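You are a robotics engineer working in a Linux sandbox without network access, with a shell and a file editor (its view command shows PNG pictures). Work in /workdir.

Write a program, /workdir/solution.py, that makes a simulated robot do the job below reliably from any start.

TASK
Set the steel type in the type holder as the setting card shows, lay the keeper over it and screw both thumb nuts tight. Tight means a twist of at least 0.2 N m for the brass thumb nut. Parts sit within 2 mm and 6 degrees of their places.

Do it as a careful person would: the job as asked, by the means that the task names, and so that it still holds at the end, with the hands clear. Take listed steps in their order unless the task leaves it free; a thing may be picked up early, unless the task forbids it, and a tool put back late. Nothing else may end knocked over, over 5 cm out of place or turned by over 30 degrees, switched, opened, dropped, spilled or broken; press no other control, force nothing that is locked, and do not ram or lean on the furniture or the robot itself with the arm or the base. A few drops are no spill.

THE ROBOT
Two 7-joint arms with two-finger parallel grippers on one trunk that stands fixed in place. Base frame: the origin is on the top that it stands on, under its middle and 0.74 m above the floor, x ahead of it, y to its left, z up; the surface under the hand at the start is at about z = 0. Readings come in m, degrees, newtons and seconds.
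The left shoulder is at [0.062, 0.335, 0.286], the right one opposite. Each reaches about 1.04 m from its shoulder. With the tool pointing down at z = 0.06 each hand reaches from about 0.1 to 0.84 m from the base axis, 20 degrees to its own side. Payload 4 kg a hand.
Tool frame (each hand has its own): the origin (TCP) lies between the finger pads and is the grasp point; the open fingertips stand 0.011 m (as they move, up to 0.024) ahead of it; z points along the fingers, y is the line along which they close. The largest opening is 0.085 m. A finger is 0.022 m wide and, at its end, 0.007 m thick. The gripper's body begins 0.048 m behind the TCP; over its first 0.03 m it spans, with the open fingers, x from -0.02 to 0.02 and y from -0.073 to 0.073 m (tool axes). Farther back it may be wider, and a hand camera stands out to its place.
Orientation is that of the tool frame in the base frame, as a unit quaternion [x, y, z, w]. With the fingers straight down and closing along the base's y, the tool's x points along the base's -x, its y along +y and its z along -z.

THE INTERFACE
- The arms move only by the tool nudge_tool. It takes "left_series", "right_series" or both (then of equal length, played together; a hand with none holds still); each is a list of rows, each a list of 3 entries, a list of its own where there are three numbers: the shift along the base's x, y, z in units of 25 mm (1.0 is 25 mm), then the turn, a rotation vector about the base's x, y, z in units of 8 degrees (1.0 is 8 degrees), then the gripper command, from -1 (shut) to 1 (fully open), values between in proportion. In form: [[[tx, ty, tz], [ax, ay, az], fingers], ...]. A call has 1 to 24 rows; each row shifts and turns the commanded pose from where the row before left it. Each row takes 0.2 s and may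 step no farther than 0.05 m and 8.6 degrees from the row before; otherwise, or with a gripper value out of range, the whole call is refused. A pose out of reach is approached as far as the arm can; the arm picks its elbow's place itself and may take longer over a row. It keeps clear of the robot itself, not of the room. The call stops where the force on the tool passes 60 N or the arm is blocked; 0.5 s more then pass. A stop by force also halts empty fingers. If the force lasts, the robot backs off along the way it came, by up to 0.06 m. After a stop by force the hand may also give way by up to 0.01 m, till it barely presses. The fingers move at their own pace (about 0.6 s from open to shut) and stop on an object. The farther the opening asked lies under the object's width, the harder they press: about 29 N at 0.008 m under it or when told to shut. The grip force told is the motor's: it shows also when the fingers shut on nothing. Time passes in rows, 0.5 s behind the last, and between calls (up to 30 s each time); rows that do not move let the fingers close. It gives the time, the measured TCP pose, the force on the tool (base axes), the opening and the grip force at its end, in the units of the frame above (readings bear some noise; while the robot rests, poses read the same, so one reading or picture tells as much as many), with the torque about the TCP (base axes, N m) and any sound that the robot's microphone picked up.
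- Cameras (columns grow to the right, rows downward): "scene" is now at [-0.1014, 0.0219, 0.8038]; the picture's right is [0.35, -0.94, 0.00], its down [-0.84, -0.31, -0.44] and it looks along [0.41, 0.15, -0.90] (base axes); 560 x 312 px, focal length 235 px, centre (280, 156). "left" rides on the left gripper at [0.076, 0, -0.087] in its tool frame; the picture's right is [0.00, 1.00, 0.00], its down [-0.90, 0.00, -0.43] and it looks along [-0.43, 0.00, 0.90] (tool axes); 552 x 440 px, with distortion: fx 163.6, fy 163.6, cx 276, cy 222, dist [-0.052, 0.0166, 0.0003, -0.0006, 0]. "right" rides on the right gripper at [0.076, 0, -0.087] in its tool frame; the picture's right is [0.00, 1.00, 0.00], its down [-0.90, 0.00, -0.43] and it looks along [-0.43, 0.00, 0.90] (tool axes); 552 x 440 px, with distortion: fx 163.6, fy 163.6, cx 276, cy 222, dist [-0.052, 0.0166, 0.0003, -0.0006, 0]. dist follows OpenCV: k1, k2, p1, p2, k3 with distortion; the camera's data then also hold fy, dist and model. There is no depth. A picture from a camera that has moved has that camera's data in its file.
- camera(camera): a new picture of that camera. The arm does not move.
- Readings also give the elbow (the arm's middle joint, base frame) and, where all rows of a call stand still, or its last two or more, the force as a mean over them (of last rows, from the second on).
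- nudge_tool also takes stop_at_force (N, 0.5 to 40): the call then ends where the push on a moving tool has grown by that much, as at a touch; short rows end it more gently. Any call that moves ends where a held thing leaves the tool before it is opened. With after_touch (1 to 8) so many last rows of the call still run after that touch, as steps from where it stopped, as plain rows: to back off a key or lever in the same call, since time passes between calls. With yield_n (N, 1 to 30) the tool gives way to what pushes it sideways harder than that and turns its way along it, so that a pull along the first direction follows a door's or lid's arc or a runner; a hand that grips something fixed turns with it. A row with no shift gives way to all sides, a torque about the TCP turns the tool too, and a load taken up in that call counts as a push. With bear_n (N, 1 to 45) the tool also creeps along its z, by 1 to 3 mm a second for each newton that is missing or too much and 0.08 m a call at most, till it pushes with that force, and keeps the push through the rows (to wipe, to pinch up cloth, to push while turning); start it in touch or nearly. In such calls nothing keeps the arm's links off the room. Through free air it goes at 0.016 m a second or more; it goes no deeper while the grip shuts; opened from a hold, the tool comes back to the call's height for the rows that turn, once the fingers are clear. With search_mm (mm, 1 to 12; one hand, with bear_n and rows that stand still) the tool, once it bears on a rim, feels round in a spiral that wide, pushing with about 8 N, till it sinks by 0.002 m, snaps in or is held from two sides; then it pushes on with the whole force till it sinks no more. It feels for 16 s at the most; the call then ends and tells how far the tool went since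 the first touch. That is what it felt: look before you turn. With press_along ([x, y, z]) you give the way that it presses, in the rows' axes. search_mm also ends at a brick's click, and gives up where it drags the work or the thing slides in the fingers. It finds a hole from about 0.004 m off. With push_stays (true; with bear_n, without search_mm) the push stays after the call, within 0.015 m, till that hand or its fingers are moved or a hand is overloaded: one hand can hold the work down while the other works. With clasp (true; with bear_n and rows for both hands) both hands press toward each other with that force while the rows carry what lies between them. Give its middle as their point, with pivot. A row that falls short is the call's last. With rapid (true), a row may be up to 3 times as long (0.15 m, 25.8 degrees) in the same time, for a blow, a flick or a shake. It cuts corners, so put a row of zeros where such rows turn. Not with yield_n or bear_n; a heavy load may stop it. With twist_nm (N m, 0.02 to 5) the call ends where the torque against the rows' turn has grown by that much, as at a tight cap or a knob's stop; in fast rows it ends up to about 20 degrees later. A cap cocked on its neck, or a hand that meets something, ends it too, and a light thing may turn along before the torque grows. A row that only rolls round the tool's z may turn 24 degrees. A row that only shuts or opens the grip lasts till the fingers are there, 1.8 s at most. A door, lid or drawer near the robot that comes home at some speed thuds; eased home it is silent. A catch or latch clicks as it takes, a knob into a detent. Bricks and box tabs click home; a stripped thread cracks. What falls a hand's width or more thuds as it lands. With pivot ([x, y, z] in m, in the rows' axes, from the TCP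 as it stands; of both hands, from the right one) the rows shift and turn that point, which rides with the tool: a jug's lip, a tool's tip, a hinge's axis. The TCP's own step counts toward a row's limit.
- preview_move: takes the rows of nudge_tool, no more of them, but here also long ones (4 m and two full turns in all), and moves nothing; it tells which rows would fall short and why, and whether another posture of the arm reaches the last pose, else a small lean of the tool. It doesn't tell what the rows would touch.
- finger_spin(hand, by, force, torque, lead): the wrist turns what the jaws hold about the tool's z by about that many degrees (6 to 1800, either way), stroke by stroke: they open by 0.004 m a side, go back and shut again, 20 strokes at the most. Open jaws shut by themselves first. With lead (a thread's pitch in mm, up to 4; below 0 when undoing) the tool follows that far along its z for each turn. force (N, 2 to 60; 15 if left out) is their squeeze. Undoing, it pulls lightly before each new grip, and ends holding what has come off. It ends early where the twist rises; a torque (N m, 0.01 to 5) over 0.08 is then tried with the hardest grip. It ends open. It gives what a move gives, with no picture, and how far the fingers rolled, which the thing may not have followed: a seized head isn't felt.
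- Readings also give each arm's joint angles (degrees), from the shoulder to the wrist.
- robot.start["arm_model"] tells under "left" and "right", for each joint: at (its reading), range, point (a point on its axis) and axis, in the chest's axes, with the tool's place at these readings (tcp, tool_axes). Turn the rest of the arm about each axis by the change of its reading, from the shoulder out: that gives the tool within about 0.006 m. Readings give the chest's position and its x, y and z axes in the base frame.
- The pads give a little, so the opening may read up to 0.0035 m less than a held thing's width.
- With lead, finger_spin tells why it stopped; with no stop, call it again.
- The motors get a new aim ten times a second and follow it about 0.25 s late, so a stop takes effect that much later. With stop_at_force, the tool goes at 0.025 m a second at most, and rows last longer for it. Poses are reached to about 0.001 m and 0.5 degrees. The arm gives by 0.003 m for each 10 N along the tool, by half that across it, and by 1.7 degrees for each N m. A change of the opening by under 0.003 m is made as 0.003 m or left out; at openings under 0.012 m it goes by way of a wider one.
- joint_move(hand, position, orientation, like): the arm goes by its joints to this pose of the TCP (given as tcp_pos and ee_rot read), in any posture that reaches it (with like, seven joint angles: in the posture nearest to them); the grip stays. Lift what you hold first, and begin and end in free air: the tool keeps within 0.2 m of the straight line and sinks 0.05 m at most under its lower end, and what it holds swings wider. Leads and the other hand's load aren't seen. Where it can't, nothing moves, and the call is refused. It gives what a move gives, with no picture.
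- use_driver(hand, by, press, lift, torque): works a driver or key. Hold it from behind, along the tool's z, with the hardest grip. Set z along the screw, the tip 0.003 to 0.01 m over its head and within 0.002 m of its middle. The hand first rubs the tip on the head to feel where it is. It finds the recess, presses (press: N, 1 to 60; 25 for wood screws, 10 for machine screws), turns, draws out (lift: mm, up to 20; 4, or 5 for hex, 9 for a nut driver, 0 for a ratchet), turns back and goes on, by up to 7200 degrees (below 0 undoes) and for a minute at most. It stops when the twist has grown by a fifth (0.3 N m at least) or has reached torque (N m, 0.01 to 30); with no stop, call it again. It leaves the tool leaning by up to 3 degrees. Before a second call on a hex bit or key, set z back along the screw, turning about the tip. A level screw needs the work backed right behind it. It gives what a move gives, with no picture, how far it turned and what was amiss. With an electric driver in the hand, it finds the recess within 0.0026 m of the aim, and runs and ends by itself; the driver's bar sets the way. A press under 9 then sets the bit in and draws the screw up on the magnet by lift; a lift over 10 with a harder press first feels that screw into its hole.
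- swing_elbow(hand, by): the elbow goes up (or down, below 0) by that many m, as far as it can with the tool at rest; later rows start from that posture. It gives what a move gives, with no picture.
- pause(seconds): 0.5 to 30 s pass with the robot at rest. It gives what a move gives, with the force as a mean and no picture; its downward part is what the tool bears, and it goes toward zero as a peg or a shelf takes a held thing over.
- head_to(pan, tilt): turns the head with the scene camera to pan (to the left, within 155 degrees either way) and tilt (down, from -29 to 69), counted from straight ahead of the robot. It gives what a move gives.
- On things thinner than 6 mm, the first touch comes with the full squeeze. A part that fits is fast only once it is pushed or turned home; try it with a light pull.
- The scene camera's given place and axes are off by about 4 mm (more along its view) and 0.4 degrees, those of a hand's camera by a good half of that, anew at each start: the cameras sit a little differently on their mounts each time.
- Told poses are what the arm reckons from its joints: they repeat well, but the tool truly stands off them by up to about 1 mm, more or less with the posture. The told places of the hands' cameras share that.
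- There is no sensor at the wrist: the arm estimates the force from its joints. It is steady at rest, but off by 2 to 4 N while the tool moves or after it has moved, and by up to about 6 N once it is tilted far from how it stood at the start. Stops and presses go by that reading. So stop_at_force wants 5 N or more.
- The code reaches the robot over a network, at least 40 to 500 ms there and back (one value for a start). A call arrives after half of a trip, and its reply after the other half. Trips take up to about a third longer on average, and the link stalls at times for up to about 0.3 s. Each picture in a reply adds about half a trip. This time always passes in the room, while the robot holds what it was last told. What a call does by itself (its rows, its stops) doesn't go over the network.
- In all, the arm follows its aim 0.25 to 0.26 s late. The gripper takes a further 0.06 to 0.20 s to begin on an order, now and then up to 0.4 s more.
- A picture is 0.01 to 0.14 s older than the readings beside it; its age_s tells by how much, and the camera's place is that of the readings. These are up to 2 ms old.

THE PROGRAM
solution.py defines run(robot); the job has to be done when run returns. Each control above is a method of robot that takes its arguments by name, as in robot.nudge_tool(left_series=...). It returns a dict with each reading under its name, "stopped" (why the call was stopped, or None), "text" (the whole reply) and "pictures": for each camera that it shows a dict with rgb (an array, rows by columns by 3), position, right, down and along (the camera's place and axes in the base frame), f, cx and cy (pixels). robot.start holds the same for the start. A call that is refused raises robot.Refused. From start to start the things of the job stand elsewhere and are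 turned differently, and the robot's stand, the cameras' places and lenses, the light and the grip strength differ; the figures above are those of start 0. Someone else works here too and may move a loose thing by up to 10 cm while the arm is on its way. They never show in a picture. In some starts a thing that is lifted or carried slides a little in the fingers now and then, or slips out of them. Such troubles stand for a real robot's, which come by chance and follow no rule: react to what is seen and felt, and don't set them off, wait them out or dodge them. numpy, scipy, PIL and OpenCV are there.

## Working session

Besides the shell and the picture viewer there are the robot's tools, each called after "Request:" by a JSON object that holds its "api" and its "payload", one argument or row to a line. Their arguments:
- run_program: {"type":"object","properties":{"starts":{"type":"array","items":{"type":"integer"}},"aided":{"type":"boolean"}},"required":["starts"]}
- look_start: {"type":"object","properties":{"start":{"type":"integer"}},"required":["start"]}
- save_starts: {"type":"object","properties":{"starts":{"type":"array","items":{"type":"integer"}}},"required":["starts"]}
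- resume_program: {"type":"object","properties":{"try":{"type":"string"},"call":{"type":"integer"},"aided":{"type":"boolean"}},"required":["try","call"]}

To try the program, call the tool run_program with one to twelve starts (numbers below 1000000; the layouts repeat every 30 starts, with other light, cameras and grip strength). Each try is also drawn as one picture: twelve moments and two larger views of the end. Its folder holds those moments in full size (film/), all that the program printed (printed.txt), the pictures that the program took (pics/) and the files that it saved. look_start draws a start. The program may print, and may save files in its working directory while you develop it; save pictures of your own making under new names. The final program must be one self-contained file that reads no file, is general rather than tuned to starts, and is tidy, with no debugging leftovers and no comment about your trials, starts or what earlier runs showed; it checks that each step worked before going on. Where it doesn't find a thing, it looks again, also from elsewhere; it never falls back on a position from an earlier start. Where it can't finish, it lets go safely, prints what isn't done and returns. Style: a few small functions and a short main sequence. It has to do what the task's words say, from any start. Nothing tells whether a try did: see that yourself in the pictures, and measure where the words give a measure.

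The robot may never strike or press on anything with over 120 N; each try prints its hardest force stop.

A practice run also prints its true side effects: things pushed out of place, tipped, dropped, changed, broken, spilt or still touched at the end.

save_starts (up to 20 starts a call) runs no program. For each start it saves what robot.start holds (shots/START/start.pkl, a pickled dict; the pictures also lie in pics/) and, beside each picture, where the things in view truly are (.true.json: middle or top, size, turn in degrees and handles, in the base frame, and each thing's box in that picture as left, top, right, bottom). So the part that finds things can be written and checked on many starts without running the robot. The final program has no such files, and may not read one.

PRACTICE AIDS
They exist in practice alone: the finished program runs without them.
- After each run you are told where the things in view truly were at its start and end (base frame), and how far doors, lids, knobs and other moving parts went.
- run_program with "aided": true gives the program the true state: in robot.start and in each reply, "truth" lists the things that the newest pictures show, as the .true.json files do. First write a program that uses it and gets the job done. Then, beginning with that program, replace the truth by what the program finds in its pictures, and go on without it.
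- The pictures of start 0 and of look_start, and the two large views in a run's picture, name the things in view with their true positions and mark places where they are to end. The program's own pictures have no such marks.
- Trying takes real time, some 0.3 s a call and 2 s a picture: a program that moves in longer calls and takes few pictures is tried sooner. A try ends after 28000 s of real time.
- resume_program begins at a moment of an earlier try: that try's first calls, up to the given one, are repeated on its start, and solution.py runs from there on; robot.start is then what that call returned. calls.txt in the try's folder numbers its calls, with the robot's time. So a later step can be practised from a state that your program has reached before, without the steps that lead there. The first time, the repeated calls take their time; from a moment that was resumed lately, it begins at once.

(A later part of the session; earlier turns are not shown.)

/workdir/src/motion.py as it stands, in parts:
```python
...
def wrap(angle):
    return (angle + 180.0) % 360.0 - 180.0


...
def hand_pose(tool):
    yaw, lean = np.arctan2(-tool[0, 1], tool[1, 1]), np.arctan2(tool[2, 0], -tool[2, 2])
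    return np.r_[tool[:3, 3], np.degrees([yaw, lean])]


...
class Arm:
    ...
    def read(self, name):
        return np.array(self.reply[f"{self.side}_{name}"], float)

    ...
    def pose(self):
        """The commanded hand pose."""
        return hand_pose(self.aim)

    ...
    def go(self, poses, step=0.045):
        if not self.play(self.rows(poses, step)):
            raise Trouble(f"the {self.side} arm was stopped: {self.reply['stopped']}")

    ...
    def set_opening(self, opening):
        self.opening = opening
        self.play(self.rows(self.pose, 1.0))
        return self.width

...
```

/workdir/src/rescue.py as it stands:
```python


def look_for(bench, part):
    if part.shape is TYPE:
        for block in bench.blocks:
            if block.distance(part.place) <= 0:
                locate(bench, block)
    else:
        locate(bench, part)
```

```bash
cd /workdir && cut -c1-220 runs/021_start0/log.txt | grep -v "^left\|^chest"; grep -n "spin\|tighten\|seated\|HOVER\|felt" runs/015_start2/log.txt | cut -c1-200
```

```text
clock: 1140.1
right_tcp_pos: [0.2451, 0.336, 0.0689]
right_ee_rot: [-0.044, 0.999, 0.004, 0.001]
right_ft_force: [-0.3, -0.3, 0.5]
right_mean force: [-0.18, -0.44, 0.4]
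right_ft_torque: [0.01, -0.07, -0.02]
right_width: 0.0415
right_finger_force: 0.0
right_joint angles: [67.4, 68.2, -26.0, 37.8, 24.7, 77.0, 101.7]
right_elbow: [0.215, 0.028, 0.444]
head pan, tilt: [20.4, 64.0]
fingers rolled: 306.0
strokes: 8
stopped: the twist at the wrist rose to the torque asked for
0.0279 28.3 [('brass th', [0.244, 0.336, 0.049], 82.0), ('type hol', [0.245, 0.23, 0.027], -90.0)]
0 0.46 [ 0.08 -0.04 -0.07] [1.6 2.5 0.3] [('brass th', [0.244, 0.336, 0.049], 82.0), ('type hol', [0.245, 0.23, 0.027], -90.0)]
0.5 0.57 [-0.04 -0.04 -0.06] [1.8 2.2 0.2] [('brass th', [0.244, 0.336, 0.049], 82.0), ('type hol', [0.245, 0.23, 0.027], -90.0)]
1 1.26 [ 0.02 -0.03 -0.03] [ 0.1 -0.8  0.6] [('brass th', [0.244, 0.336, 0.049], 82.0), ('type hol', [0.245, 0.23, 0.027], -90.0)]
1.5 1.84 [ 0.04  0.   -0.06] [ 0.2 -0.1  0.3] [('brass th', [0.244, 0.336, 0.049], 82.0), ('type hol', [0.245, 0.23, 0.027], -90.0)]
2 2.41 [ 0.08  0.01 -0.02] [ 0.2 -1.   0.7] [('brass th', [0.244, 0.336, 0.049], 82.0), ('type hol', [0.245, 0.23, 0.027], -90.0)]
3 3.22 [-0.02  0.07 -0.01] [ 0.3 -0.6  0.4] [('brass th', [0.244, 0.336, 0.049], 82.0), ('type hol', [0.245, 0.23, 0.027], -90.0)]
4 4.25 [ 0.   -0.06  0.03] [ 0.2 -0.7  1.2] [('brass th', [0.244, 0.336, 0.049], 82.0), ('type hol', [0.245, 0.23, 0.027], -90.0)]
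6 6.21 [-0.03 -0.01  0.  ] [2.5 1.3 0.2] [('brass th', [0.244, 0.336, 0.049], 82.0), ('type hol', [0.245, 0.23, 0.027], -90.0)]
8 8.28 [ 0.09  0.06 -0.08] [-0.3 -1.1  0.4] [('brass th', [0.244, 0.336, 0.049], 82.0), ('type hol', [0.245, 0.23, 0.027], -90.0)]
12 11.98 [-0.03  0.06 -0.2 ] [2.6 0.9 0.3] [('brass th', [0.244, 0.336, 0.049], 83.0), ('type hol', [0.245, 0.23, 0.027], -90.0)]
16 16.05 [-0.08  0.25 -0.2 ] [-0.2 -0.7  0.5] [('brass th', [0.244, 0.336, 0.049], 83.0), ('type hol', [0.245, 0.23, 0.027], -90.0)]
24 24.03 [-0.11  0.05 -0.08] [1.8 2.4 0. ] [('brass th', [0.244, 0.336, 0.049], 83.0), ('type hol', [0.245, 0.23, 0.027], -90.0)]
40 40.13 [-0.02  0.16 -0.18] [ 1.3  1.8 -0.7] [('brass th', [0.244, 0.336, 0.049], 84.0), ('type hol', [0.245, 0.23, 0.027], -90.0)]
22:[143s 100]   HOVER type centre [0.0, 0.0, 45.0] foot [0.0, 0.0, 26.0] tilt 0 est 0.1 yaw 1.0 cam [-1.0, -0.0] zerr -0.4
23:[145s 102]   felt to 17.3 F [ 1.5  2.2 -0.9]
35:[176s 127]   HOVER type centre [0.0, 0.0, 45.0] foot [0.1, 0.2, 26.0] tilt 0 est 0.5 yaw 1.0 cam [-1.0, -0.0] zerr 0.0
37:[180s 130]   felt to 17.7 F [ 1.9  2.3 -1. ]
49:[211s 156]   HOVER type centre [-0.0, 0.0, 44.0] foot [-0.0, 0.1, 25.0] tilt 0 est 0.4 yaw 0.0 cam [-1.0, -0.0] zerr 0.9
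50:[213s 158]   felt to 17.1 F [ 1.9  1.5 -0.5]
62:[245s 186]   HOVER type centre [-0.0, 0.0, 45.0] foot [0.0, -0.1, 26.0] tilt 0 est 0.3 yaw 0.0 cam [-1.0, -0.0] zerr 0.4
63:[247s 188]   felt to 16.8 F [ 1.2  1.7 -1.1]
75:[279s 216]   HOVER type centre [0.0, 0.0, 45.0] foot [0.1, 0.1, 26.0] tilt 0 est 0.3 yaw 0.0 cam [-1.0, -0.0] zerr -0.3
76:[281s 217]   felt to 16.7 F [ 0.2  2.  -1. ]
88:[316s 247]   HOVER type centre [0.0, -0.0, 45.0] foot [-0.0, 0.0, 26.0] tilt 0 est 0.1 yaw 0.0 cam [-1.0, -0.0] zerr 0.3
89:[318s 249]   felt to 16.2 F [1.5 1.7 0.1]
104:[403s 308]   HOVER type centre [0.0, -2.0, 45.0] foot [-0.1, -2.6, 26.0] tilt 2 est 1.7 yaw 0.0 cam [1.0, -0.0] zerr 0.2
107:[407s 311]   felt to 21.4 F [3.  0.6 1.9]
114:[425s 329]   HOVER type centre [0.0, -1.0, 45.0] foot [0.0, -1.6, 26.0] tilt 2 est 1.8 yaw 0.0 cam [1.0, -0.0] zerr -0.2
117:[428s 332]   felt to 22.4 F [ 1.  -1.6 -0.6]
124:[444s 348]   HOVER type centre [2.0, -1.0, 45.0] foot [2.0, -1.5, 26.0] tilt 2 est 1.6 yaw 0.0 cam [1.0, -0.0] zerr -0.2
127:[448s 351]   felt to 21.9 F [0.2 0.8 0.9]
134:[463s 366]   HOVER type centre [-1.0, -1.0, 46.0] foot [-0.9, -1.5, 27.0] tilt 2 est 1.5 yaw 0.0 cam [1.0, -0.0] zerr -0.4
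137:[466s 370]   felt to 22.5 F [ 0.5 -0.7  1.3]
144:[482s 386]   HOVER type centre [0.0, 0.0, 45.0] foot [0.0, -0.4, 26.0] tilt 1 est 1.2 yaw 0.0 cam [1.0, -0.0] zerr -0.0
145:[484s 388]   felt to 17.4 F [ 2.6 -0.7 -0.1]
157:[523s 418]   HOVER type centre [1.0, 0.0, 44.0] foot [0.9, -0.2, 25.0] tilt 2 est 0.6 yaw 0.0 cam [-1.0, 0.0] zerr 0.9
158:[525s 420]   felt to 17.4 F [-0.5 -0.7 -2.5]
170:[565s 451]   HOVER type centre [0.0, 0.0, 45.0] foot [0.1, -0.2, 26.0] tilt 2 est 0.6 yaw 0.0 cam [1.0, -0.0] zerr 0.2
171:[567s 452]   felt to 17.0 F [ 1.2 -1.5  0.5]
183:[600s 481]   HOVER type centre [0.0, 0.0, 44.0] foot [0.0, -0.7, 25.0] tilt 2 est 2.0 yaw 0.0 cam [1.0, -0.0] zerr 0.4
184:[602s 483]   felt to 16.9 F [-2.3 -1.2 -0.5]
207:[665s 528]   HOVER keeper centre [0.0, 0.0, 59.0] foot [0.0, 0.0, 56.5] tilt 0 est 0.4 yaw 0.0 cam [-1.0, -0.0] zerr -0.3
208:[669s 531]   felt to 36.2 F [1.2 0.  3.4]
209:[687s 545]      align is_seated 0.95 [-0.2, -0.1, 0.0] [0.   0.   0.09]
210:[687s 545]      align is_seated 0.93 [-0.3, -0.1, -0.3] [ 0.   -0.01  0.31]
211:[687s 545]   seated True [-0.0, 0.0, -0.3] 0.0 type keeper err [0.6, -0.0, -0.8] yaw 0.1 tilt 0 type holder err [0.6, -0.0] yaw -0.1 tilt 0
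221:[729s 586]   HOVER nut centre [0.0, 2.0, 63.0] foot [-0.0, 2.0, 55.0] tilt 0 est 0.3 yaw 174.0 cam [-0.5, -0.9] zerr 1.2
224:[733s 591]   felt to 49.3 F [ 1.   1.8 -0.5]
225:[798s 680]     # 524 spin [245.9, 235.9, 73.2] 0.0416 ['fingers rolled: 980.0']
226:[858s 751]     # 525 spin [246.3, 236.0, 70.4] 0.0416 ['fingers rolled: 720.0']
227:[909s 813]     # 526 finger_spin STOP the twist at the wrist rose to the torque asked for
228:[909s 813]     # 526 spin [245.5, 235.8, 68.6] 0.0412 ['fingers rolled: 450.0', 'stopped: the twist at the wrist rose to the torque asked for']
229:[909s 813]   tighten True 41.0
230:[922s 822]      align is_seated 0.95 [0.3, 0.4, 0.0] [ 0.    0.   -0.28]
231:[922s 822]      align is_seated 0.65 [-0.3, 0.9, 0.5] [0. 0. 0.]
232:[922s 822]   seated True [-0.7, -0.0, 0.5] 0.0 brass thumb nut err [0.7, -0.7, 0.6] yaw -162.1 tilt 0 type holder err [1.0, -0.4] yaw -0.4 tilt 0
242:[979s 865]   HOVER nut centre [1.0, -0.0, 65.0] foot [1.0, -0.0, 57.0] tilt 1 est 0.2 yaw 130.0 cam [-0.5, 0.9] zerr -0.8
245:[983s 869]   felt to 47.9 F [-0.4 -0.1  0.4]
246:[1048s 944]     # 572 spin [245.4, 23.5, 74.2] 0.0416 ['fingers rolled: 1030.0']
247:[1119s 1025]     # 573 spin [244.8, 23.5, 71.2] 0.0416 ['fingers rolled: 900.0']
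248:[1156s 1071]     # 574 finger_spin STOP the twist at the wrist rose to the torque asked for
249:[1156s 1071]     # 574 spin [244.5, 22.5, 69.9] 0.0416 ['fingers rolled: 244.0', 'stopped: the twist at the wrist rose to the torque asked for']
250:[1156s 1071]   tighten True 40.4
251:[1171s 1082]      align is_seated 0.95 [0.1, 1.4, 0.0] [ 0.    0.   -0.04]
252:[1171s 1082]      align is_seated 0.63 [0.4, 1.0, 1.1] [0. 0. 0.]
253:[1171s 1082]   seated True [0.3, -0.4, 1.1] 0.0 brass thumb nut err [1.2, 0.2, 1.2] yaw -121.4 tilt 0 type holder err [2.4, -0.5] yaw -0.4 tilt 0
```

```bash
cd /workdir && cat src/motion.py src/camera.py > solution.py; cat >> solution.py <<'E'
def run(robot):
    np.set_printoptions(precision=2,suppress=True,linewidth=200)
    a=Arm(robot,'right'); log=open('log.txt','w')
    def tr():
        T=robot.camera(camera='right')['truth']
        return [(t['name'][:8],t['centre'],t['yaw']) for t in T if t['name'] in('brass thumb nut','type holder') and t['centre'][2]>.02]
    print(tr(),file=log)
    for force,tq in ((15,.35),(15,.35),(30,.45),(30,.45),(60,.6),(60,.6),(60,1.0),(60,1.0)):
        t0=a.reply['clock']
        a.reply=robot.finger_spin(hand='right',by=120,force=force,torque=tq); a.aim=a.tool
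        print(force,tq,a.reply['text'].split('\n')[-3:],round(a.reply['clock']-t0),a.pose*[1000,1000,1000,1,1],tr(),file=log); log.flush()
    print(list(a.reply.keys()),file=log)
    a.set_opening(0); home=a.pose.copy(); print(a.width,a.read('finger_force'),tr(),file=log)
    for d in (0,-4,-8,-12,-16,-20,-24,-28,-32,-40,-48):
        a.go(home+[0,0,0,d,0]); t=a.read('ft_torque'); a.reply=robot.pause(seconds=.5)
        print(d,round(hand_pose(a.tool)[3]-home[3],2),t,a.read('ft_torque'),a.read('ft_force'),tr(),file=log)
E
```

```text
(no output)
```

Request:
{"api": "resume_program", "payload": {
  "try": "runs/015_start0",
  "call": 634,
  "aided": true
}}

```text
start 0: the program ran to its end; ended at 1293 s after 52 calls; force stops 0; side effects: ty nut2 is still touched; picture: runs/022_start0/film.png
truly, at the start (base frame, m): figure seven type middle [0.204, 0.548, 0.025], turned -74.0 degrees; dash type middle [0.221, 0.487, 0.025], turned -74.0 degrees; letter k type middle [0.23, 0.456, 0.025], turned -74.0 degrees; figure two type middle [0.266, 0.55, 0.025], turned -74.0 degrees; letter p type middle [0.284, 0.488, 0.025], turned -74.0 degrees; figure three type middle [0.185, -0.018, 0.025], turned -110.0 degrees; figure five type middle [0.174, -0.048, 0.025], turned -110.0 degrees; letter l type middle [0.163, -0.078, 0.025], turned -110.0 degrees; figure seven type middle [0.247, -0.023, 0.025], turned -110.0 degrees; figure four type middle [0.225, -0.083, 0.025], turned -110.0 degrees; type keeper middle [0.347, 0.233, 0.02], turned -76.0 degrees; brass thumb nut middle [0.304, 0.391, 0.008], turned -78.0 degrees; brass thumb nut middle [0.345, 0.034, 0.008], turned -97.0 degrees; setting card middle [0.552, 0.366, 0.133], turned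 -80.0 degrees; figure one type middle [0.275, 0.519, 0.025], turned -74.0 degrees; type holder leaflet middle [0.578, -0.09, 0.133], turned -89.0 degrees
truly, at the end (base frame, m): figure seven type middle [0.245, 0.286, 0.027], turned -90.0 degrees; dash type middle [0.245, 0.222, 0.027], turned -90.0 degrees; letter k type middle [0.245, 0.302, 0.027], turned -90.0 degrees; figure two type middle [0.245, 0.238, 0.027], turned -90.0 degrees; figure three type middle [0.245, 0.27, 0.027], turned -90.0 degrees; figure five type middle [0.245, 0.254, 0.027], turned -90.0 degrees; letter l type middle [0.245, 0.174, 0.027], turned -90.0 degrees; figure seven type middle [0.245, 0.206, 0.027], turned -90.0 degrees; figure four type middle [0.245, 0.19, 0.027], turned -90.0 degrees; type keeper middle [0.245, 0.231, 0.039], turned -90.0 degrees; brass thumb nut middle [0.304, 0.391, 0.008], turned -78.0 degrees; brass thumb nut middle [0.245, 0.336, 0.049], turned 74.0 degrees; type holder middle [0.245, 0.23, 0.027], turned -90.0 degrees; keeper rest middle [0.347, 0.233, 0.009], turned -76.0 degrees; type block middle [0.246, 0.51, 0.008], turned -74.0 degrees; letter e type middle [0.212, 0.518, 0.025], turned -74.0 degrees
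```

```bash
cd /workdir && cut -c1-420 runs/022_start0/log.txt
```

```text
[('brass th', [0.244, 0.336, 0.049], 82.0), ('type hol', [0.245, 0.23, 0.027], -90.0)]
15 0.35 ['head pan, tilt: [20.4, 64.0]', 'fingers rolled: 120.0', 'strokes: 2'] 12 [ 244.5   336.3    69.3  -114.65    0.25] [('brass th', [0.244, 0.336, 0.049], 80.0), ('type hol', [0.245, 0.23, 0.027], -90.0)]
15 0.35 ['fingers rolled: 38.0', 'strokes: 2', 'stopped: the twist at the wrist rose to the torque asked for'] 14 [ 244.6   336.3    68.8  -126.15    0.1 ] [('brass th', [0.244, 0.336, 0.049], 80.0), ('type hol', [0.245, 0.23, 0.027], -90.0)]
30 0.45 ['head pan, tilt: [20.4, 64.0]', 'fingers rolled: 120.0', 'strokes: 2'] 11 [246.8  332.6   68.7  113.92  -0.12] [('brass th', [0.244, 0.336, 0.049], 79.0), ('type hol', [0.245, 0.23, 0.027], -90.0)]
30 0.45 ['head pan, tilt: [20.4, 64.0]', 'fingers rolled: 120.0', 'strokes: 2'] 18 [248.   332.8   69.8  114.34   0.13] [('brass th', [0.244, 0.336, 0.049], 78.0), ('type hol', [0.245, 0.23, 0.027], -90.0)]
60 0.6 ['head pan, tilt: [20.4, 64.0]', 'fingers rolled: 120.0', 'strokes: 2'] 18 [248.6  332.4   70.7  114.4    0.25] [('brass th', [0.244, 0.336, 0.049], 77.0), ('type hol', [0.245, 0.23, 0.027], -90.0)]
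60 0.6 ['head pan, tilt: [20.4, 64.0]', 'fingers rolled: 120.0', 'strokes: 2'] 17 [248.3  333.    73.   115.01   0.07] [('brass th', [0.244, 0.336, 0.049], 77.0), ('type hol', [0.245, 0.23, 0.027], -90.0)]
60 1.0 ['head pan, tilt: [20.4, 64.0]', 'fingers rolled: 120.0', 'strokes: 2'] 17 [247.   333.    75.   115.42   0.  ] [('brass th', [0.244, 0.336, 0.049], 76.0), ('type hol', [0.245, 0.23, 0.027], -90.0)]
60 1.0 ['head pan, tilt: [20.4, 64.0]', 'fingers rolled: 120.0', 'strokes: 2'] 17 [247.6  331.9   75.8  115.89  -0.02] [('brass th', [0.244, 0.336, 0.049], 75.0), ('type hol', [0.245, 0.23, 0.027], -90.0)]
['stopped', 'text', 'clock', 'left_tcp_pos', 'left_ee_rot', 'left_ft_force', 'left_mean force', 'left_ft_torque', 'left_width', 'left_finger_force', 'left_joint angles', 'left_elbow', 'right_tcp_pos', 'right_ee_rot', 'right_ft_force', 'right_mean force', 'right_ft_torque', 'right_width', 'right_finger_force', 'right_joint angles', 'right_elbow', 'chest position', 'chest axes', 'head pan, tilt', 'fingers rolled', 'str
0.0275 28.8 [('brass th', [0.244, 0.336, 0.049], 75.0), ('type hol', [0.245, 0.23, 0.027], -90.0)]
0 0.25 [-0.23  0.29  0.02] [-0.2   0.22  0.03] [-1.3 -2.6  0.8] [('brass th', [0.244, 0.336, 0.049], 75.0), ('type hol', [0.245, 0.23, 0.027], -90.0)]
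-4 -3.56 [-0.03  0.23  0.24] [-0.09  0.16  0.17] [-2.4 -1.7  1.4] [('brass th', [0.244, 0.336, 0.049], 75.0), ('type hol', [0.245, 0.23, 0.027], -90.0)]
-8 -7.66 [-0.19  0.3   0.2 ] [-0.2   0.27  0.11] [-2.9 -3.2  1.7] [('brass th', [0.244, 0.336, 0.049], 75.0), ('type hol', [0.245, 0.23, 0.027], -90.0)]
-12 -11.67 [0.02 0.32 0.2 ] [0.01 0.33 0.13] [-2.5 -2.9  1.3] [('brass th', [0.244, 0.336, 0.049], 75.0), ('type hol', [0.245, 0.23, 0.027], -90.0)]
-16 -15.66 [0.02 0.25 0.06] [-0.01  0.21  0.01] [-4.2 -2.8  2.2] [('brass th', [0.244, 0.336, 0.049], 75.0), ('type hol', [0.245, 0.23, 0.027], -90.0)]
-20 -19.16 [-0.08  0.17  0.16] [-0.05  0.2   0.12] [-3.8 -2.3  2.6] [('brass th', [0.244, 0.336, 0.049], 75.0), ('type hol', [0.245, 0.23, 0.027], -90.0)]
-24 -23.14 [0.   0.32 0.25] [0.01 0.22 0.18] [-2.6 -1.8  1.9] [('brass th', [0.244, 0.336, 0.049], 75.0), ('type hol', [0.245, 0.23, 0.027], -90.0)]
-28 -27.51 [-0.06  0.28  0.12] [-0.05  0.32  0.08] [-2.8 -2.4  1.7] [('brass th', [0.244, 0.336, 0.049], 75.0), ('type hol', [0.245, 0.23, 0.027], -90.0)]
-32 -31.32 [-0.12  0.18  0.17] [-0.11  0.14  0.11] [-3.5 -0.5  0.8] [('brass th', [0.244, 0.336, 0.049], 75.0), ('type hol', [0.245, 0.23, 0.027], -90.0)]
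-40 -39.29 [0.03 0.06 0.1 ] [0.04 0.22 0.03] [-3.5 -1.   0.4] [('brass th', [0.244, 0.336, 0.049], 75.0), ('type hol', [0.245, 0.23, 0.027], -90.0)]
-48 -47.24 [-0.02  0.29  0.17] [-0.05  0.2   0.11] [-4.3 -1.2  0.4] [('brass th', [0.245, 0.336, 0.049], 74.0), ('type hol', [0.245, 0.23, 0.027], -90.0)]
```

```bash
cd /workdir && cat src/motion.py src/camera.py > solution.py; cat >> solution.py <<'E'
def run(robot):
    np.set_printoptions(precision=2,suppress=True,linewidth=200)
    a=Arm(robot,'right'); log=open('log.txt','w')
    def tr():
        T=robot.camera(camera='right')['truth']
        return [(t['centre'][2],t['yaw']) for t in T if t['name'] in('brass thumb nut',) and t['centre'][2]>.02][0]
    print(tr(),a.pose,file=log)
    home=np.array([.245,.336,.0690,a.pose[3],0]); a.opening=.042
    def regrip(z=0,yaw=0):
        a.set_opening(.042); a.go(home+[0,0,z,yaw,0]); a.go(a.pose); a.set_opening(0)
    y=tr()[1]
    left=(y-82)%360
    if left>75:
        regrip(); a.go(home+[0,0,0,-min(left-70,170),0]); print('pre',tr(),file=log)
    regrip(); print(a.width,a.read('finger_force'),tr(),file=log)
    for d in range(0,-130,-5):
        a.go(home+[0,0,0,d,0])
        print(d,round(wrap(hand_pose(a.tool)[3]-home[3])-d,2),a.read('ft_torque')[2],a.width,tr(),file=log); log.flush()
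    for z in (0,-.005,.004):
        for tw in (.2,.25,.3,.35,.4,.5):
            regrip(z); y0=a.pose[3]
            a.reply=robot.nudge_tool(right_series=[[[0,0,0],[0,0,-.3],-1]]*20,twist_nm=tw); a.aim=a.tool
            print(z,tw,bool(a.reply['stopped']),round(wrap(a.pose[3]-y0),1),a.read('ft_torque')[2],a.width,tr(),file=log); log.flush()
E
```

```text
(no output)
```

Request:
{"api": "resume_program", "payload": {
  "try": "runs/015_start0",
  "call": 633,
  "aided": true
}}

```text
start 0: the program crashed; ended at 1103 s after 61 calls; force stops 0; side effects: none; picture: runs/023_start0/film.png
truly, at the start (base frame, m): figure seven type middle [0.204, 0.548, 0.025], turned -74.0 degrees; dash type middle [0.221, 0.487, 0.025], turned -74.0 degrees; letter k type middle [0.23, 0.456, 0.025], turned -74.0 degrees; figure two type middle [0.266, 0.55, 0.025], turned -74.0 degrees; letter p type middle [0.284, 0.488, 0.025], turned -74.0 degrees; figure three type middle [0.185, -0.018, 0.025], turned -110.0 degrees; figure five type middle [0.174, -0.048, 0.025], turned -110.0 degrees; letter l type middle [0.163, -0.078, 0.025], turned -110.0 degrees; figure seven type middle [0.247, -0.023, 0.025], turned -110.0 degrees; figure four type middle [0.225, -0.083, 0.025], turned -110.0 degrees; type keeper middle [0.347, 0.233, 0.02], turned -76.0 degrees; brass thumb nut middle [0.304, 0.391, 0.008], turned -78.0 degrees; brass thumb nut middle [0.345, 0.034, 0.008], turned -97.0 degrees; setting card middle [0.552, 0.366, 0.133], turned -80.0 degrees; figure one type middle [0.275, 0.519, 0.025], turned -74.0 degrees; type holder leaflet middle [0.578, -0.09, 0.133], turned -89.0 degrees
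truly, at the end (base frame, m): figure seven type middle [0.244, 0.284, 0.027], turned -90.0 degrees; dash type middle [0.244, 0.22, 0.027], turned -90.0 degrees; letter k type middle [0.244, 0.3, 0.027], turned -89.0 degrees; figure two type middle [0.244, 0.236, 0.027], turned -90.0 degrees; letter p type middle [0.245, 0.156, 0.027], turned -90.0 degrees; figure three type middle [0.244, 0.268, 0.027], turned -90.0 degrees; figure five type middle [0.244, 0.252, 0.027], turned -89.0 degrees; letter l type middle [0.245, 0.172, 0.027], turned -90.0 degrees; figure seven type middle [0.244, 0.204, 0.027], turned -90.0 degrees; figure four type middle [0.245, 0.188, 0.027], turned -90.0 degrees; type keeper middle [0.244, 0.229, 0.039], turned -89.0 degrees; brass thumb nut middle [0.304, 0.391, 0.008], turned -78.0 degrees; brass thumb nut middle [0.244, 0.334, 0.049], turned 84.0 degrees; type holder middle [0.244, 0.228, 0.027], turned -90.0 degrees; keeper rest middle [0.347, 0.233, 0.009], turned -76.0 degrees; type block middle [0.246, 0.51, 0.008], turned -74.0 degrees
Traceback (most recent call last):
  File "solution.py", line 505, in run
    regrip(z); y0=a.pose[3]
    ~~~~~~^^^
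  File "solution.py", line 494, in regrip
    a.set_opening(.042); a.go(home+[0,0,z,yaw,0]); a.go(a.pose); a.set_opening(0)
                         ~~~~^^^^^^^^^^^^^^^^^^^^
  File "solution.py", line 278, in go
    raise Trouble(f"the {self.side} arm was stopped: {self.reply['stopped']}")
<run_path>.Trouble: the right arm was stopped: None
```

```bash
cd /workdir && cut -c1-220 runs/023_start0/log.txt
```

```text
(0.049, 85.0) [ 0.24  0.34  0.07 90.4  -0.65]
0.0275 28.4 (0.049, 85.0)
0 -0.08 -0.11 0.0275 (0.049, 85.0)
-5 -0.02 0.05 0.0272 (0.049, 85.0)
-10 0.26 0.05 0.0275 (0.049, 85.0)
-15 0.05 0.05 0.0279 (0.049, 85.0)
-20 0.06 0.07 0.0279 (0.049, 85.0)
-25 -0.06 -0.13 0.0275 (0.049, 85.0)
-30 0.26 -0.02 0.0275 (0.049, 85.0)
-35 2.24 0.07 0.0275 (0.049, 84.0)
-40 6.83 0.08 0.0275 (0.049, 84.0)
-45 11.47 0.09 0.0275 (0.049, 84.0)
-50 16.21 0.05 0.0275 (0.049, 84.0)
-55 20.9 0.01 0.0275 (0.049, 84.0)
-60 25.8 0.09 0.0275 (0.049, 84.0)
-65 30.65 -0.04 0.0275 (0.049, 84.0)
-70 35.19 0.03 0.0275 (0.049, 84.0)
-75 39.78 -0.02 0.0275 (0.049, 84.0)
-80 44.53 -0.05 0.0279 (0.049, 84.0)
-85 49.38 -0.1 0.0279 (0.049, 84.0)
-90 54.12 -0.09 0.0279 (0.049, 84.0)
-95 58.86 -0.09 0.0279 (0.049, 84.0)
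-100 63.61 -0.08 0.0279 (0.049, 84.0)
-105 68.61 -0.13 0.0279 (0.049, 84.0)
-110 73.26 -0.03 0.0279 (0.049, 84.0)
-115 78.1 -0.09 0.0279 (0.049, 84.0)
-120 82.85 -0.06 0.0279 (0.049, 84.0)
-125 87.74 -0.13 0.0279 (0.049, 84.0)
```

```bash
cd /workdir && ls && wc -l src/*.py && cat build.sh && cat src/motion.py
```

```text
build.sh
build_truth.sh
dev.py
kin.py
layouts.pkl
lib0.py
pics
py
runs
shots
shots.py
solution.py
src
start0
t1.py
t2.py
t3.py
t4.py
t5.py
tmp
tools.py
  179 src/bench.py
  160 src/camera.py
   64 src/collect.py
   98 src/devlog.py
   75 src/glyphs.py
  225 src/handling.py
  134 src/job.py
   11 src/look1.py
  324 src/motion.py
    9 src/rescue.py
   96 src/things.py
  110 src/truth1.py
  193 src/truth2.py
 1678 total
#!/bin/bash
cd /workdir/src; cat motion.py camera.py things.py glyphs.py bench.py handling.py $(ls rescue.py 2>/dev/null) job.py "$@" > ../solution.py; cd ..; python3 -c "exec(compile(open('solution.py').read(),'solution.py','exec'))" && wc -l solution.py
from collections import namedtuple

import cv2
import numpy as np
from scipy.ndimage import gaussian_filter1d
from scipy.optimize import least_squares, linear_sum_assignment
from scipy.spatial import cKDTree
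from scipy.spatial.transform import Rotation


class Trouble(Exception):
    """A step did not work."""


# ---------------------------------------------------------------- geometry
# Lengths are metres and angles degrees. A frame is a 4 x 4 matrix. A hand pose is
# (x, y, z, yaw, lean); a positive lean tips the fingers toward the hand camera's side.

UP = np.array([0.0, 0.0, 1.0])
inv, norm = np.linalg.inv, np.linalg.norm


def wrap(angle):
    return (angle + 180.0) % 360.0 - 180.0


def unit(v):
    return v / norm(v, axis=-1, keepdims=True)


def ramp(value, low, high):
    return np.clip((value - low) / (high - low), 0, 1)


def spin(yaw):
    return Rotation.from_euler("z", yaw, degrees=True).as_matrix()


def frame(place, axes=np.eye(3)):
    result = np.eye(4)
    result[:3, :3], result[:3, 3] = axes, place
    return result


def flat_frame(x, y, z=0.0, yaw=0.0):
    return frame([x, y, z], spin(yaw))


def moved(start, by):
    """The frame shifted and, with six numbers, turned (rotation vector) in its own axes."""
    turn = Rotation.from_rotvec(by[3:6] if len(by) > 3 else [0, 0, 0], degrees=True)
    return start @ frame(by[:3], turn.as_matrix())


def place_points(where, points):
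    return np.asarray(points, float) @ where[:3, :3].T + where[:3, 3]


def heading(where):
    return np.degrees(np.arctan2(where[1, 0], where[0, 0]))


def lattice(width, depth, cell):
    """Points on a plane, as rows from back to front and columns from left to right."""
    u = (np.arange(round(width / cell)) - (round(width / cell) - 1) / 2) * cell
    v = (np.arange(round(depth / cell)) - (round(depth / cell) - 1) / 2) * -cell
    return np.stack(np.broadcast_arrays(u[None], v[:, None], 0.0), -1)


def tool_axes(pose):
    angles = np.asarray(pose, float)[..., 3:5] + [0.0, 180.0]
    return Rotation.from_euler("ZY", angles, degrees=True).as_matrix()


def tool_frame(pose):
    return frame(pose[:3], tool_axes(pose))


def hand_pose(tool):
    yaw, lean = np.arctan2(-tool[0, 1], tool[1, 1]), np.arctan2(tool[2, 0], -tool[2, 2])
    return np.r_[tool[:3, 3], np.degrees([yaw, lean])]


def shifted(pose, by):
    return pose + np.r_[by, 0.0, 0.0]


def raised(pose, by):
    return shifted(pose, by * UP)


# ---------------------------------------------------------------- arms

WRIST = 0.3095                    # from the TCP back to the wrist joint
UPPER_ARM, FOREARM = 0.4208, 0.3143
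REACH = (0.250, 0.722)            # usable distances from shoulder to wrist
FULL_OPENING = 0.085
TRAVEL_HEIGHT = 0.11
COLUMNS = np.array([[0.06, 0.33, 0.054], [0.06, -0.33, 0.054], [-0.015, 0.0, 0.042]])   # x, y, radius
BODY_BALLS = np.array(            # x, y, z and radius in the tool frame, the wrist last
    [[0, .038, -.05, .024], [0, -.038, -.05, .024], [.072, 0, -.1, .03]]
    + [[0, 0, -back, .045] for back in (.1, .15, .2, .25, WRIST)])
FINGER_BALL = np.array([[0, 0, 0, .022]])
KEEPER_BALLS = np.array([[x, 0, .016, .022] for x in (-.105, -.05, 0, .05, .105)])
CAMERA_PLACE = np.array([0.076, 0.0, -0.087])
CAMERA_AXES = np.array([[0, -0.9, -0.43], [1, 0, 0], [0, -0.43, 0.9]])


def tip_ahead(opening):
    """How far the fingertips stand ahead of the TCP."""
    return 0.024 - 0.013 * ((opening + 0.012) / 0.097) ** 2


class Arm:
    def __init__(self, robot, side):
        self.robot, self.side = robot, side
        self.sign = 1 if side == "left" else -1
        self.shoulder = np.array([0.06, 0.33 * self.sign, 0.2857])
        self.reply = robot.start
        self.aim = self.tool
        self.opening = FULL_OPENING
        self.part = self.held = None      # the thing in the fingers, and its frame in the tool frame
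        self.boards = cKDTree(np.zeros((0, 3)))
        self.lens = Lens()

    def read(self, name):
        return np.array(self.reply[f"{self.side}_{name}"], float)

    @property
    def tool(self):
        """The measured tool frame."""
        return frame(self.read("tcp_pos"), Rotation.from_quat(self.read("ee_rot")).as_matrix())

    @property
    def width(self):
        return float(self.read("width"))

    @property
    def pose(self):
        """The commanded hand pose."""
        return hand_pose(self.aim)

    # -- reach

    def to_polar(self, pose):
        """Bearing and distance of the wrist, height, the camera's turn from outward, lean."""
        out = pose[:2] - WRIST * tool_axes(pose)[:2, 2] - self.shoulder[:2]
        bearing = np.degrees(np.arctan2(out[1], out[0]))
        return np.array([bearing, np.hypot(*out), pose[2], wrap(pose[3] + 180 - bearing), pose[4]])

    def from_polar(self, polar):
        bearing, radius, z, turn, lean = np.moveaxis(np.asarray(polar, float), -1, 0)
        pose = np.stack([radius * np.cos(np.radians(bearing)), radius * np.sin(np.radians(bearing)),
                         z, turn + bearing - 180, lean], -1)
        pose[..., :2] += self.shoulder[:2] + WRIST * tool_axes(pose)[..., :2, 2]
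        return pose

    def posture(self, poses):
        """Slope of the upper arm, bend and roll of the wrist, with the elbow up."""
        axes = tool_axes(poses)
        span = poses[:, :3] - WRIST * axes[:, :, 2] - self.shoulder
        length = norm(span, axis=1, keepdims=True)
        along = (UPPER_ARM ** 2 - FOREARM ** 2 + length ** 2) / (2 * length)
        rise = unit(UP - unit(span) * unit(span)[:, 2:])
        elbow = unit(span) * along + rise * np.sqrt(np.maximum(UPPER_ARM ** 2 - along ** 2, 0))
        fore = np.einsum("ni,nij->nj", unit(span - elbow), axes)
        return np.degrees([np.arctan2(elbow[:, 2], np.sum(elbow[:, :2] * unit(span[:, :2]), axis=1)),
                           np.arccos(np.clip(fore[:, 2], -1, 1)), np.arctan2(fore[:, 1], fore[:, 0])])

    def room(self, poses):
        """For each pose, the room to each of the arm's limits and obstacles; a degree counts as 1 mm."""
        poses = np.atleast_2d(poses)
        shape = np.r_[KEEPER_BALLS if self.part and self.part.shape is KEEPER else FINGER_BALL, BODY_BALLS]
        balls, radius = poses[:, None, :3] + np.einsum("nij,bj->nbi", tool_axes(poses), shape[:, :3]), shape[:, 3]
        span = balls[:, -1] - self.shoulder
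        slope, bend, roll = self.posture(poses)
        forearm = self.shoulder[:2] + np.linspace(0.3, 1, 8)[:, None, None] * span[:, :2]
        columns = norm(balls[:, :, None, :2] - COLUMNS[:, :2], axis=-1) - COLUMNS[:, 2]
        boards = self.boards.query(balls, distance_upper_bound=0.15)[0]
        return np.c_[norm(span, axis=1) - REACH[0], REACH[1] - norm(span, axis=1),
                     np.c_[81 - slope, bend - 6, 112 - bend, 158 - abs(roll)] / 1000,
                     np.min((balls[..., 2] - radius)[:, -len(BODY_BALLS):], axis=1) - 0.041,
                     np.min(columns.min(2) - radius, axis=1), np.min(boards - radius, axis=1) - 0.012,
                     norm(forearm - COLUMNS[2, :2], axis=-1).min(0) - 0.085]

    def margin(self, poses):
        """The least room over the last but one axis of an array of poses."""
        poses = np.asarray(poses, float)
        return self.room(poses.reshape(-1, 5)).reshape(poses.shape[:-2] + (-1,)).min(-1)

    def route(self, start, goal):
        """Poses from start to goal that swing round the shoulder and keep clear, or None."""
        a, b = self.to_polar(start), self.to_polar(goal)
        if abs(a[3]) > 120 and np.array_equal(start, self.pose):
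            roll = self.read("joint angles")[6] * -self.sign
            a[3] += 360 * np.round((roll - a[3]) / 360)
        floor = np.minimum(0.0, self.room([start, goal]).min(0) - 0.002)
        floor[5] = -1.0 if abs(a[3]) > 150 else floor[5]
        chance = np.random.default_rng(0)
        for attempt in range(200):
            stops = [a, b]
            if attempt:
                shift = chance.normal(size=5) * [12, 0.05, 0.08, 25, 8] * min(1.0, attempt / 40)
                shift[2] = abs(shift[2])
                stops[1:1] = [a + (b - a) * part + shift for part in np.sort(chance.random(2))]
            poses = self.from_polar(np.vstack([
                np.linspace(p, q, 2 + int(np.max(abs(q - p) / [4, .03, .03, 7, 5])))[1:]
                for p, q in zip(stops, stops[1:])]))
            if np.all(self.room(poses) >= floor):
                return poses
        return None

    def viewpoints(self, points, toward=UP, nearest=0.15, like=None, offsets=np.zeros((1, 3)), share=1.0):
        """Poses that show a share of these points from a direction: the handiest or the most alike first.

        The camera stands on that line of sight through the points' middle, or at one of the offsets from it.
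        """
        yaw, lean, distance, offset = (grid.ravel() for grid in np.meshgrid(
            np.arange(-180, 180, 15), np.arange(-45, 46, 7.5), nearest + np.arange(0, 0.25, 0.02), range(len(offsets))))
        poses = np.c_[np.zeros((len(yaw), 3)), yaw + (0 if like is None else like[3]), lean]
        axes = tool_axes(poses)
        eyes = np.mean(points, axis=0) + distance[:, None] * toward + offsets[offset]
        poses[:, :3] = eyes - axes @ CAMERA_PLACE
        camera = self.robot.start["pictures"][self.side]
        pixels = to_pixels(camera, *np.moveaxis((points - eyes[:, None]) @ axes @ CAMERA_AXES, -1, 0))
        central = norm(pixels - [camera["cx"], camera["cy"]], axis=-1) < 205
        shown = np.mean(in_picture(camera, pixels, 0.0) & central, axis=1)
        cost = 600 * distance + 200 * norm(offsets[offset], axis=1) + 90 * (1 - shown) + (
            0.4 * abs(lean) + 0.15 * abs(self.posture(poses)[2]) if like is None
            else 2.5 * abs(yaw) + 1.5 * abs(lean - like[4]))
        lowest = TRAVEL_HEIGHT if self.part else 0.085
        poses = poses[[i for i in np.argsort(cost) if shown[i] >= share and poses[i, 2] > lowest]]
        return poses[self.room(poses).min(1) > 0.004] if len(poses) else poses

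    # -- moves

    def rows(self, poses, step, turn=8.0):
        rows, last = [], self.aim
        grip = float(np.clip(2 * self.opening / FULL_OPENING - 1, -1, 1))
        for tool in map(tool_frame, np.atleast_2d(poses)):
            shift = tool[:3, 3] - last[:3, 3]
            twist = Rotation.from_matrix(tool[:3, :3] @ last[:3, :3].T).as_rotvec(degrees=True)
            n = 1 + int(max(norm(shift) / step, norm(twist) / turn) - 1e-6)
            rows += [[(shift / n / 0.025).tolist(), (twist / n / 8).tolist(), grip]] * n
            last = tool
        return rows

    def in_reach(self, poses):
        """Ask the robot whether it can follow these poses from where it is."""
        poses = poses[np.unique(np.linspace(0, len(poses) - 1, 24).round().astype(int))]
        try:
            reply = self.robot.preview_move(**{f"{self.side}_series": self.rows(poses, 10.0, 360.0)})
        except self.robot.Refused:
            return True
        return "fall short" not in reply["text"]

    def play(self, rows, **options):
        """Run rows; returns False if the robot stopped early."""
        for first in range(0, len(rows), 24):
            batch = rows[first:first + 24]
            self.reply = self.robot.nudge_tool(**{f"{self.side}_series": batch}, **options)
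            for shift, twist, _ in batch:
                turn = Rotation.from_rotvec(np.multiply(twist, 8), degrees=True).as_matrix()
                self.aim = frame(self.aim[:3, 3] + np.multiply(shift, 0.025), turn @ self.aim[:3, :3])
            stopped = self.reply["stopped"]
            if stopped or norm(self.tool[:3, 3] - self.aim[:3, 3]) > 0.006:
                if options:
                    self.aim[2, 3] = self.tool[2, 3]
                else:
                    self.aim = self.tool
                if stopped and "left the tool" in stopped:
                    raise Trouble("a part slipped out of the fingers")
                return False
        return True

    def go(self, poses, step=0.045):
        if not self.play(self.rows(poses, step)):
            raise Trouble(f"the {self.side} arm was stopped: {self.reply['stopped']}")

    def travel(self, goal):
        way = self.route(self.pose, goal)
        if way is None:
            raise Trouble(f"no clear way for the {self.side} hand")
        self.go(way)

    def rise_to(self, z, step=0.02):
        if self.pose[2] < z - 0.001:
            self.go(raised(self.pose, z - self.pose[2]), step)

    def steer(self, point, goal, heights):
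        """Lower a point that rides with the tool over a goal, correcting by the measured pose."""
        for step, height in enumerate(heights + heights[-1:] * 3):
            miss = goal - place_points(self.tool, point)
            if step >= len(heights) and norm(miss[:2]) < 0.0005:
                break
            self.go(shifted(self.pose, miss * ([0.5, 0.5, 1] if step else [0.8, 0.8, 1]) + height * UP), 0.008)

    def feel_down(self, point, z, force=7.0):
        """Gently lower a point that rides with the tool to a height; returns how far above it ends."""
        for _ in range(3):
            before = place_points(self.tool, point)[2] - z
            arrived = self.play(self.rows(raised(self.pose, -before), 0.002), stop_at_force=force)
            left = place_points(self.tool, point)[2] - z
            if arrived or left < 0.001 or before - left < 0.001:
                break
        return left

    def set_opening(self, opening):
        self.opening = opening
        self.play(self.rows(self.pose, 1.0))
        return self.width

    def park(self):
        self.rise_to(TRAVEL_HEIGHT)
        self.travel(self.from_polar([75.0 * self.sign, 0.42, 0.31, 0.0, 0.0]))
        if abs(self.read("joint angles")[2]) > 25:
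            self.reply = self.robot.swing_elbow(hand=self.side, by=0.3)

    def look(self, pose=None):
        if pose is not None:
            self.travel(pose)
        self.reply = self.robot.pause(seconds=0.5)
        picture = self.robot.camera(camera=self.side)["pictures"][self.side]
        return View(picture, self.lens, self.tool, self.width)
```

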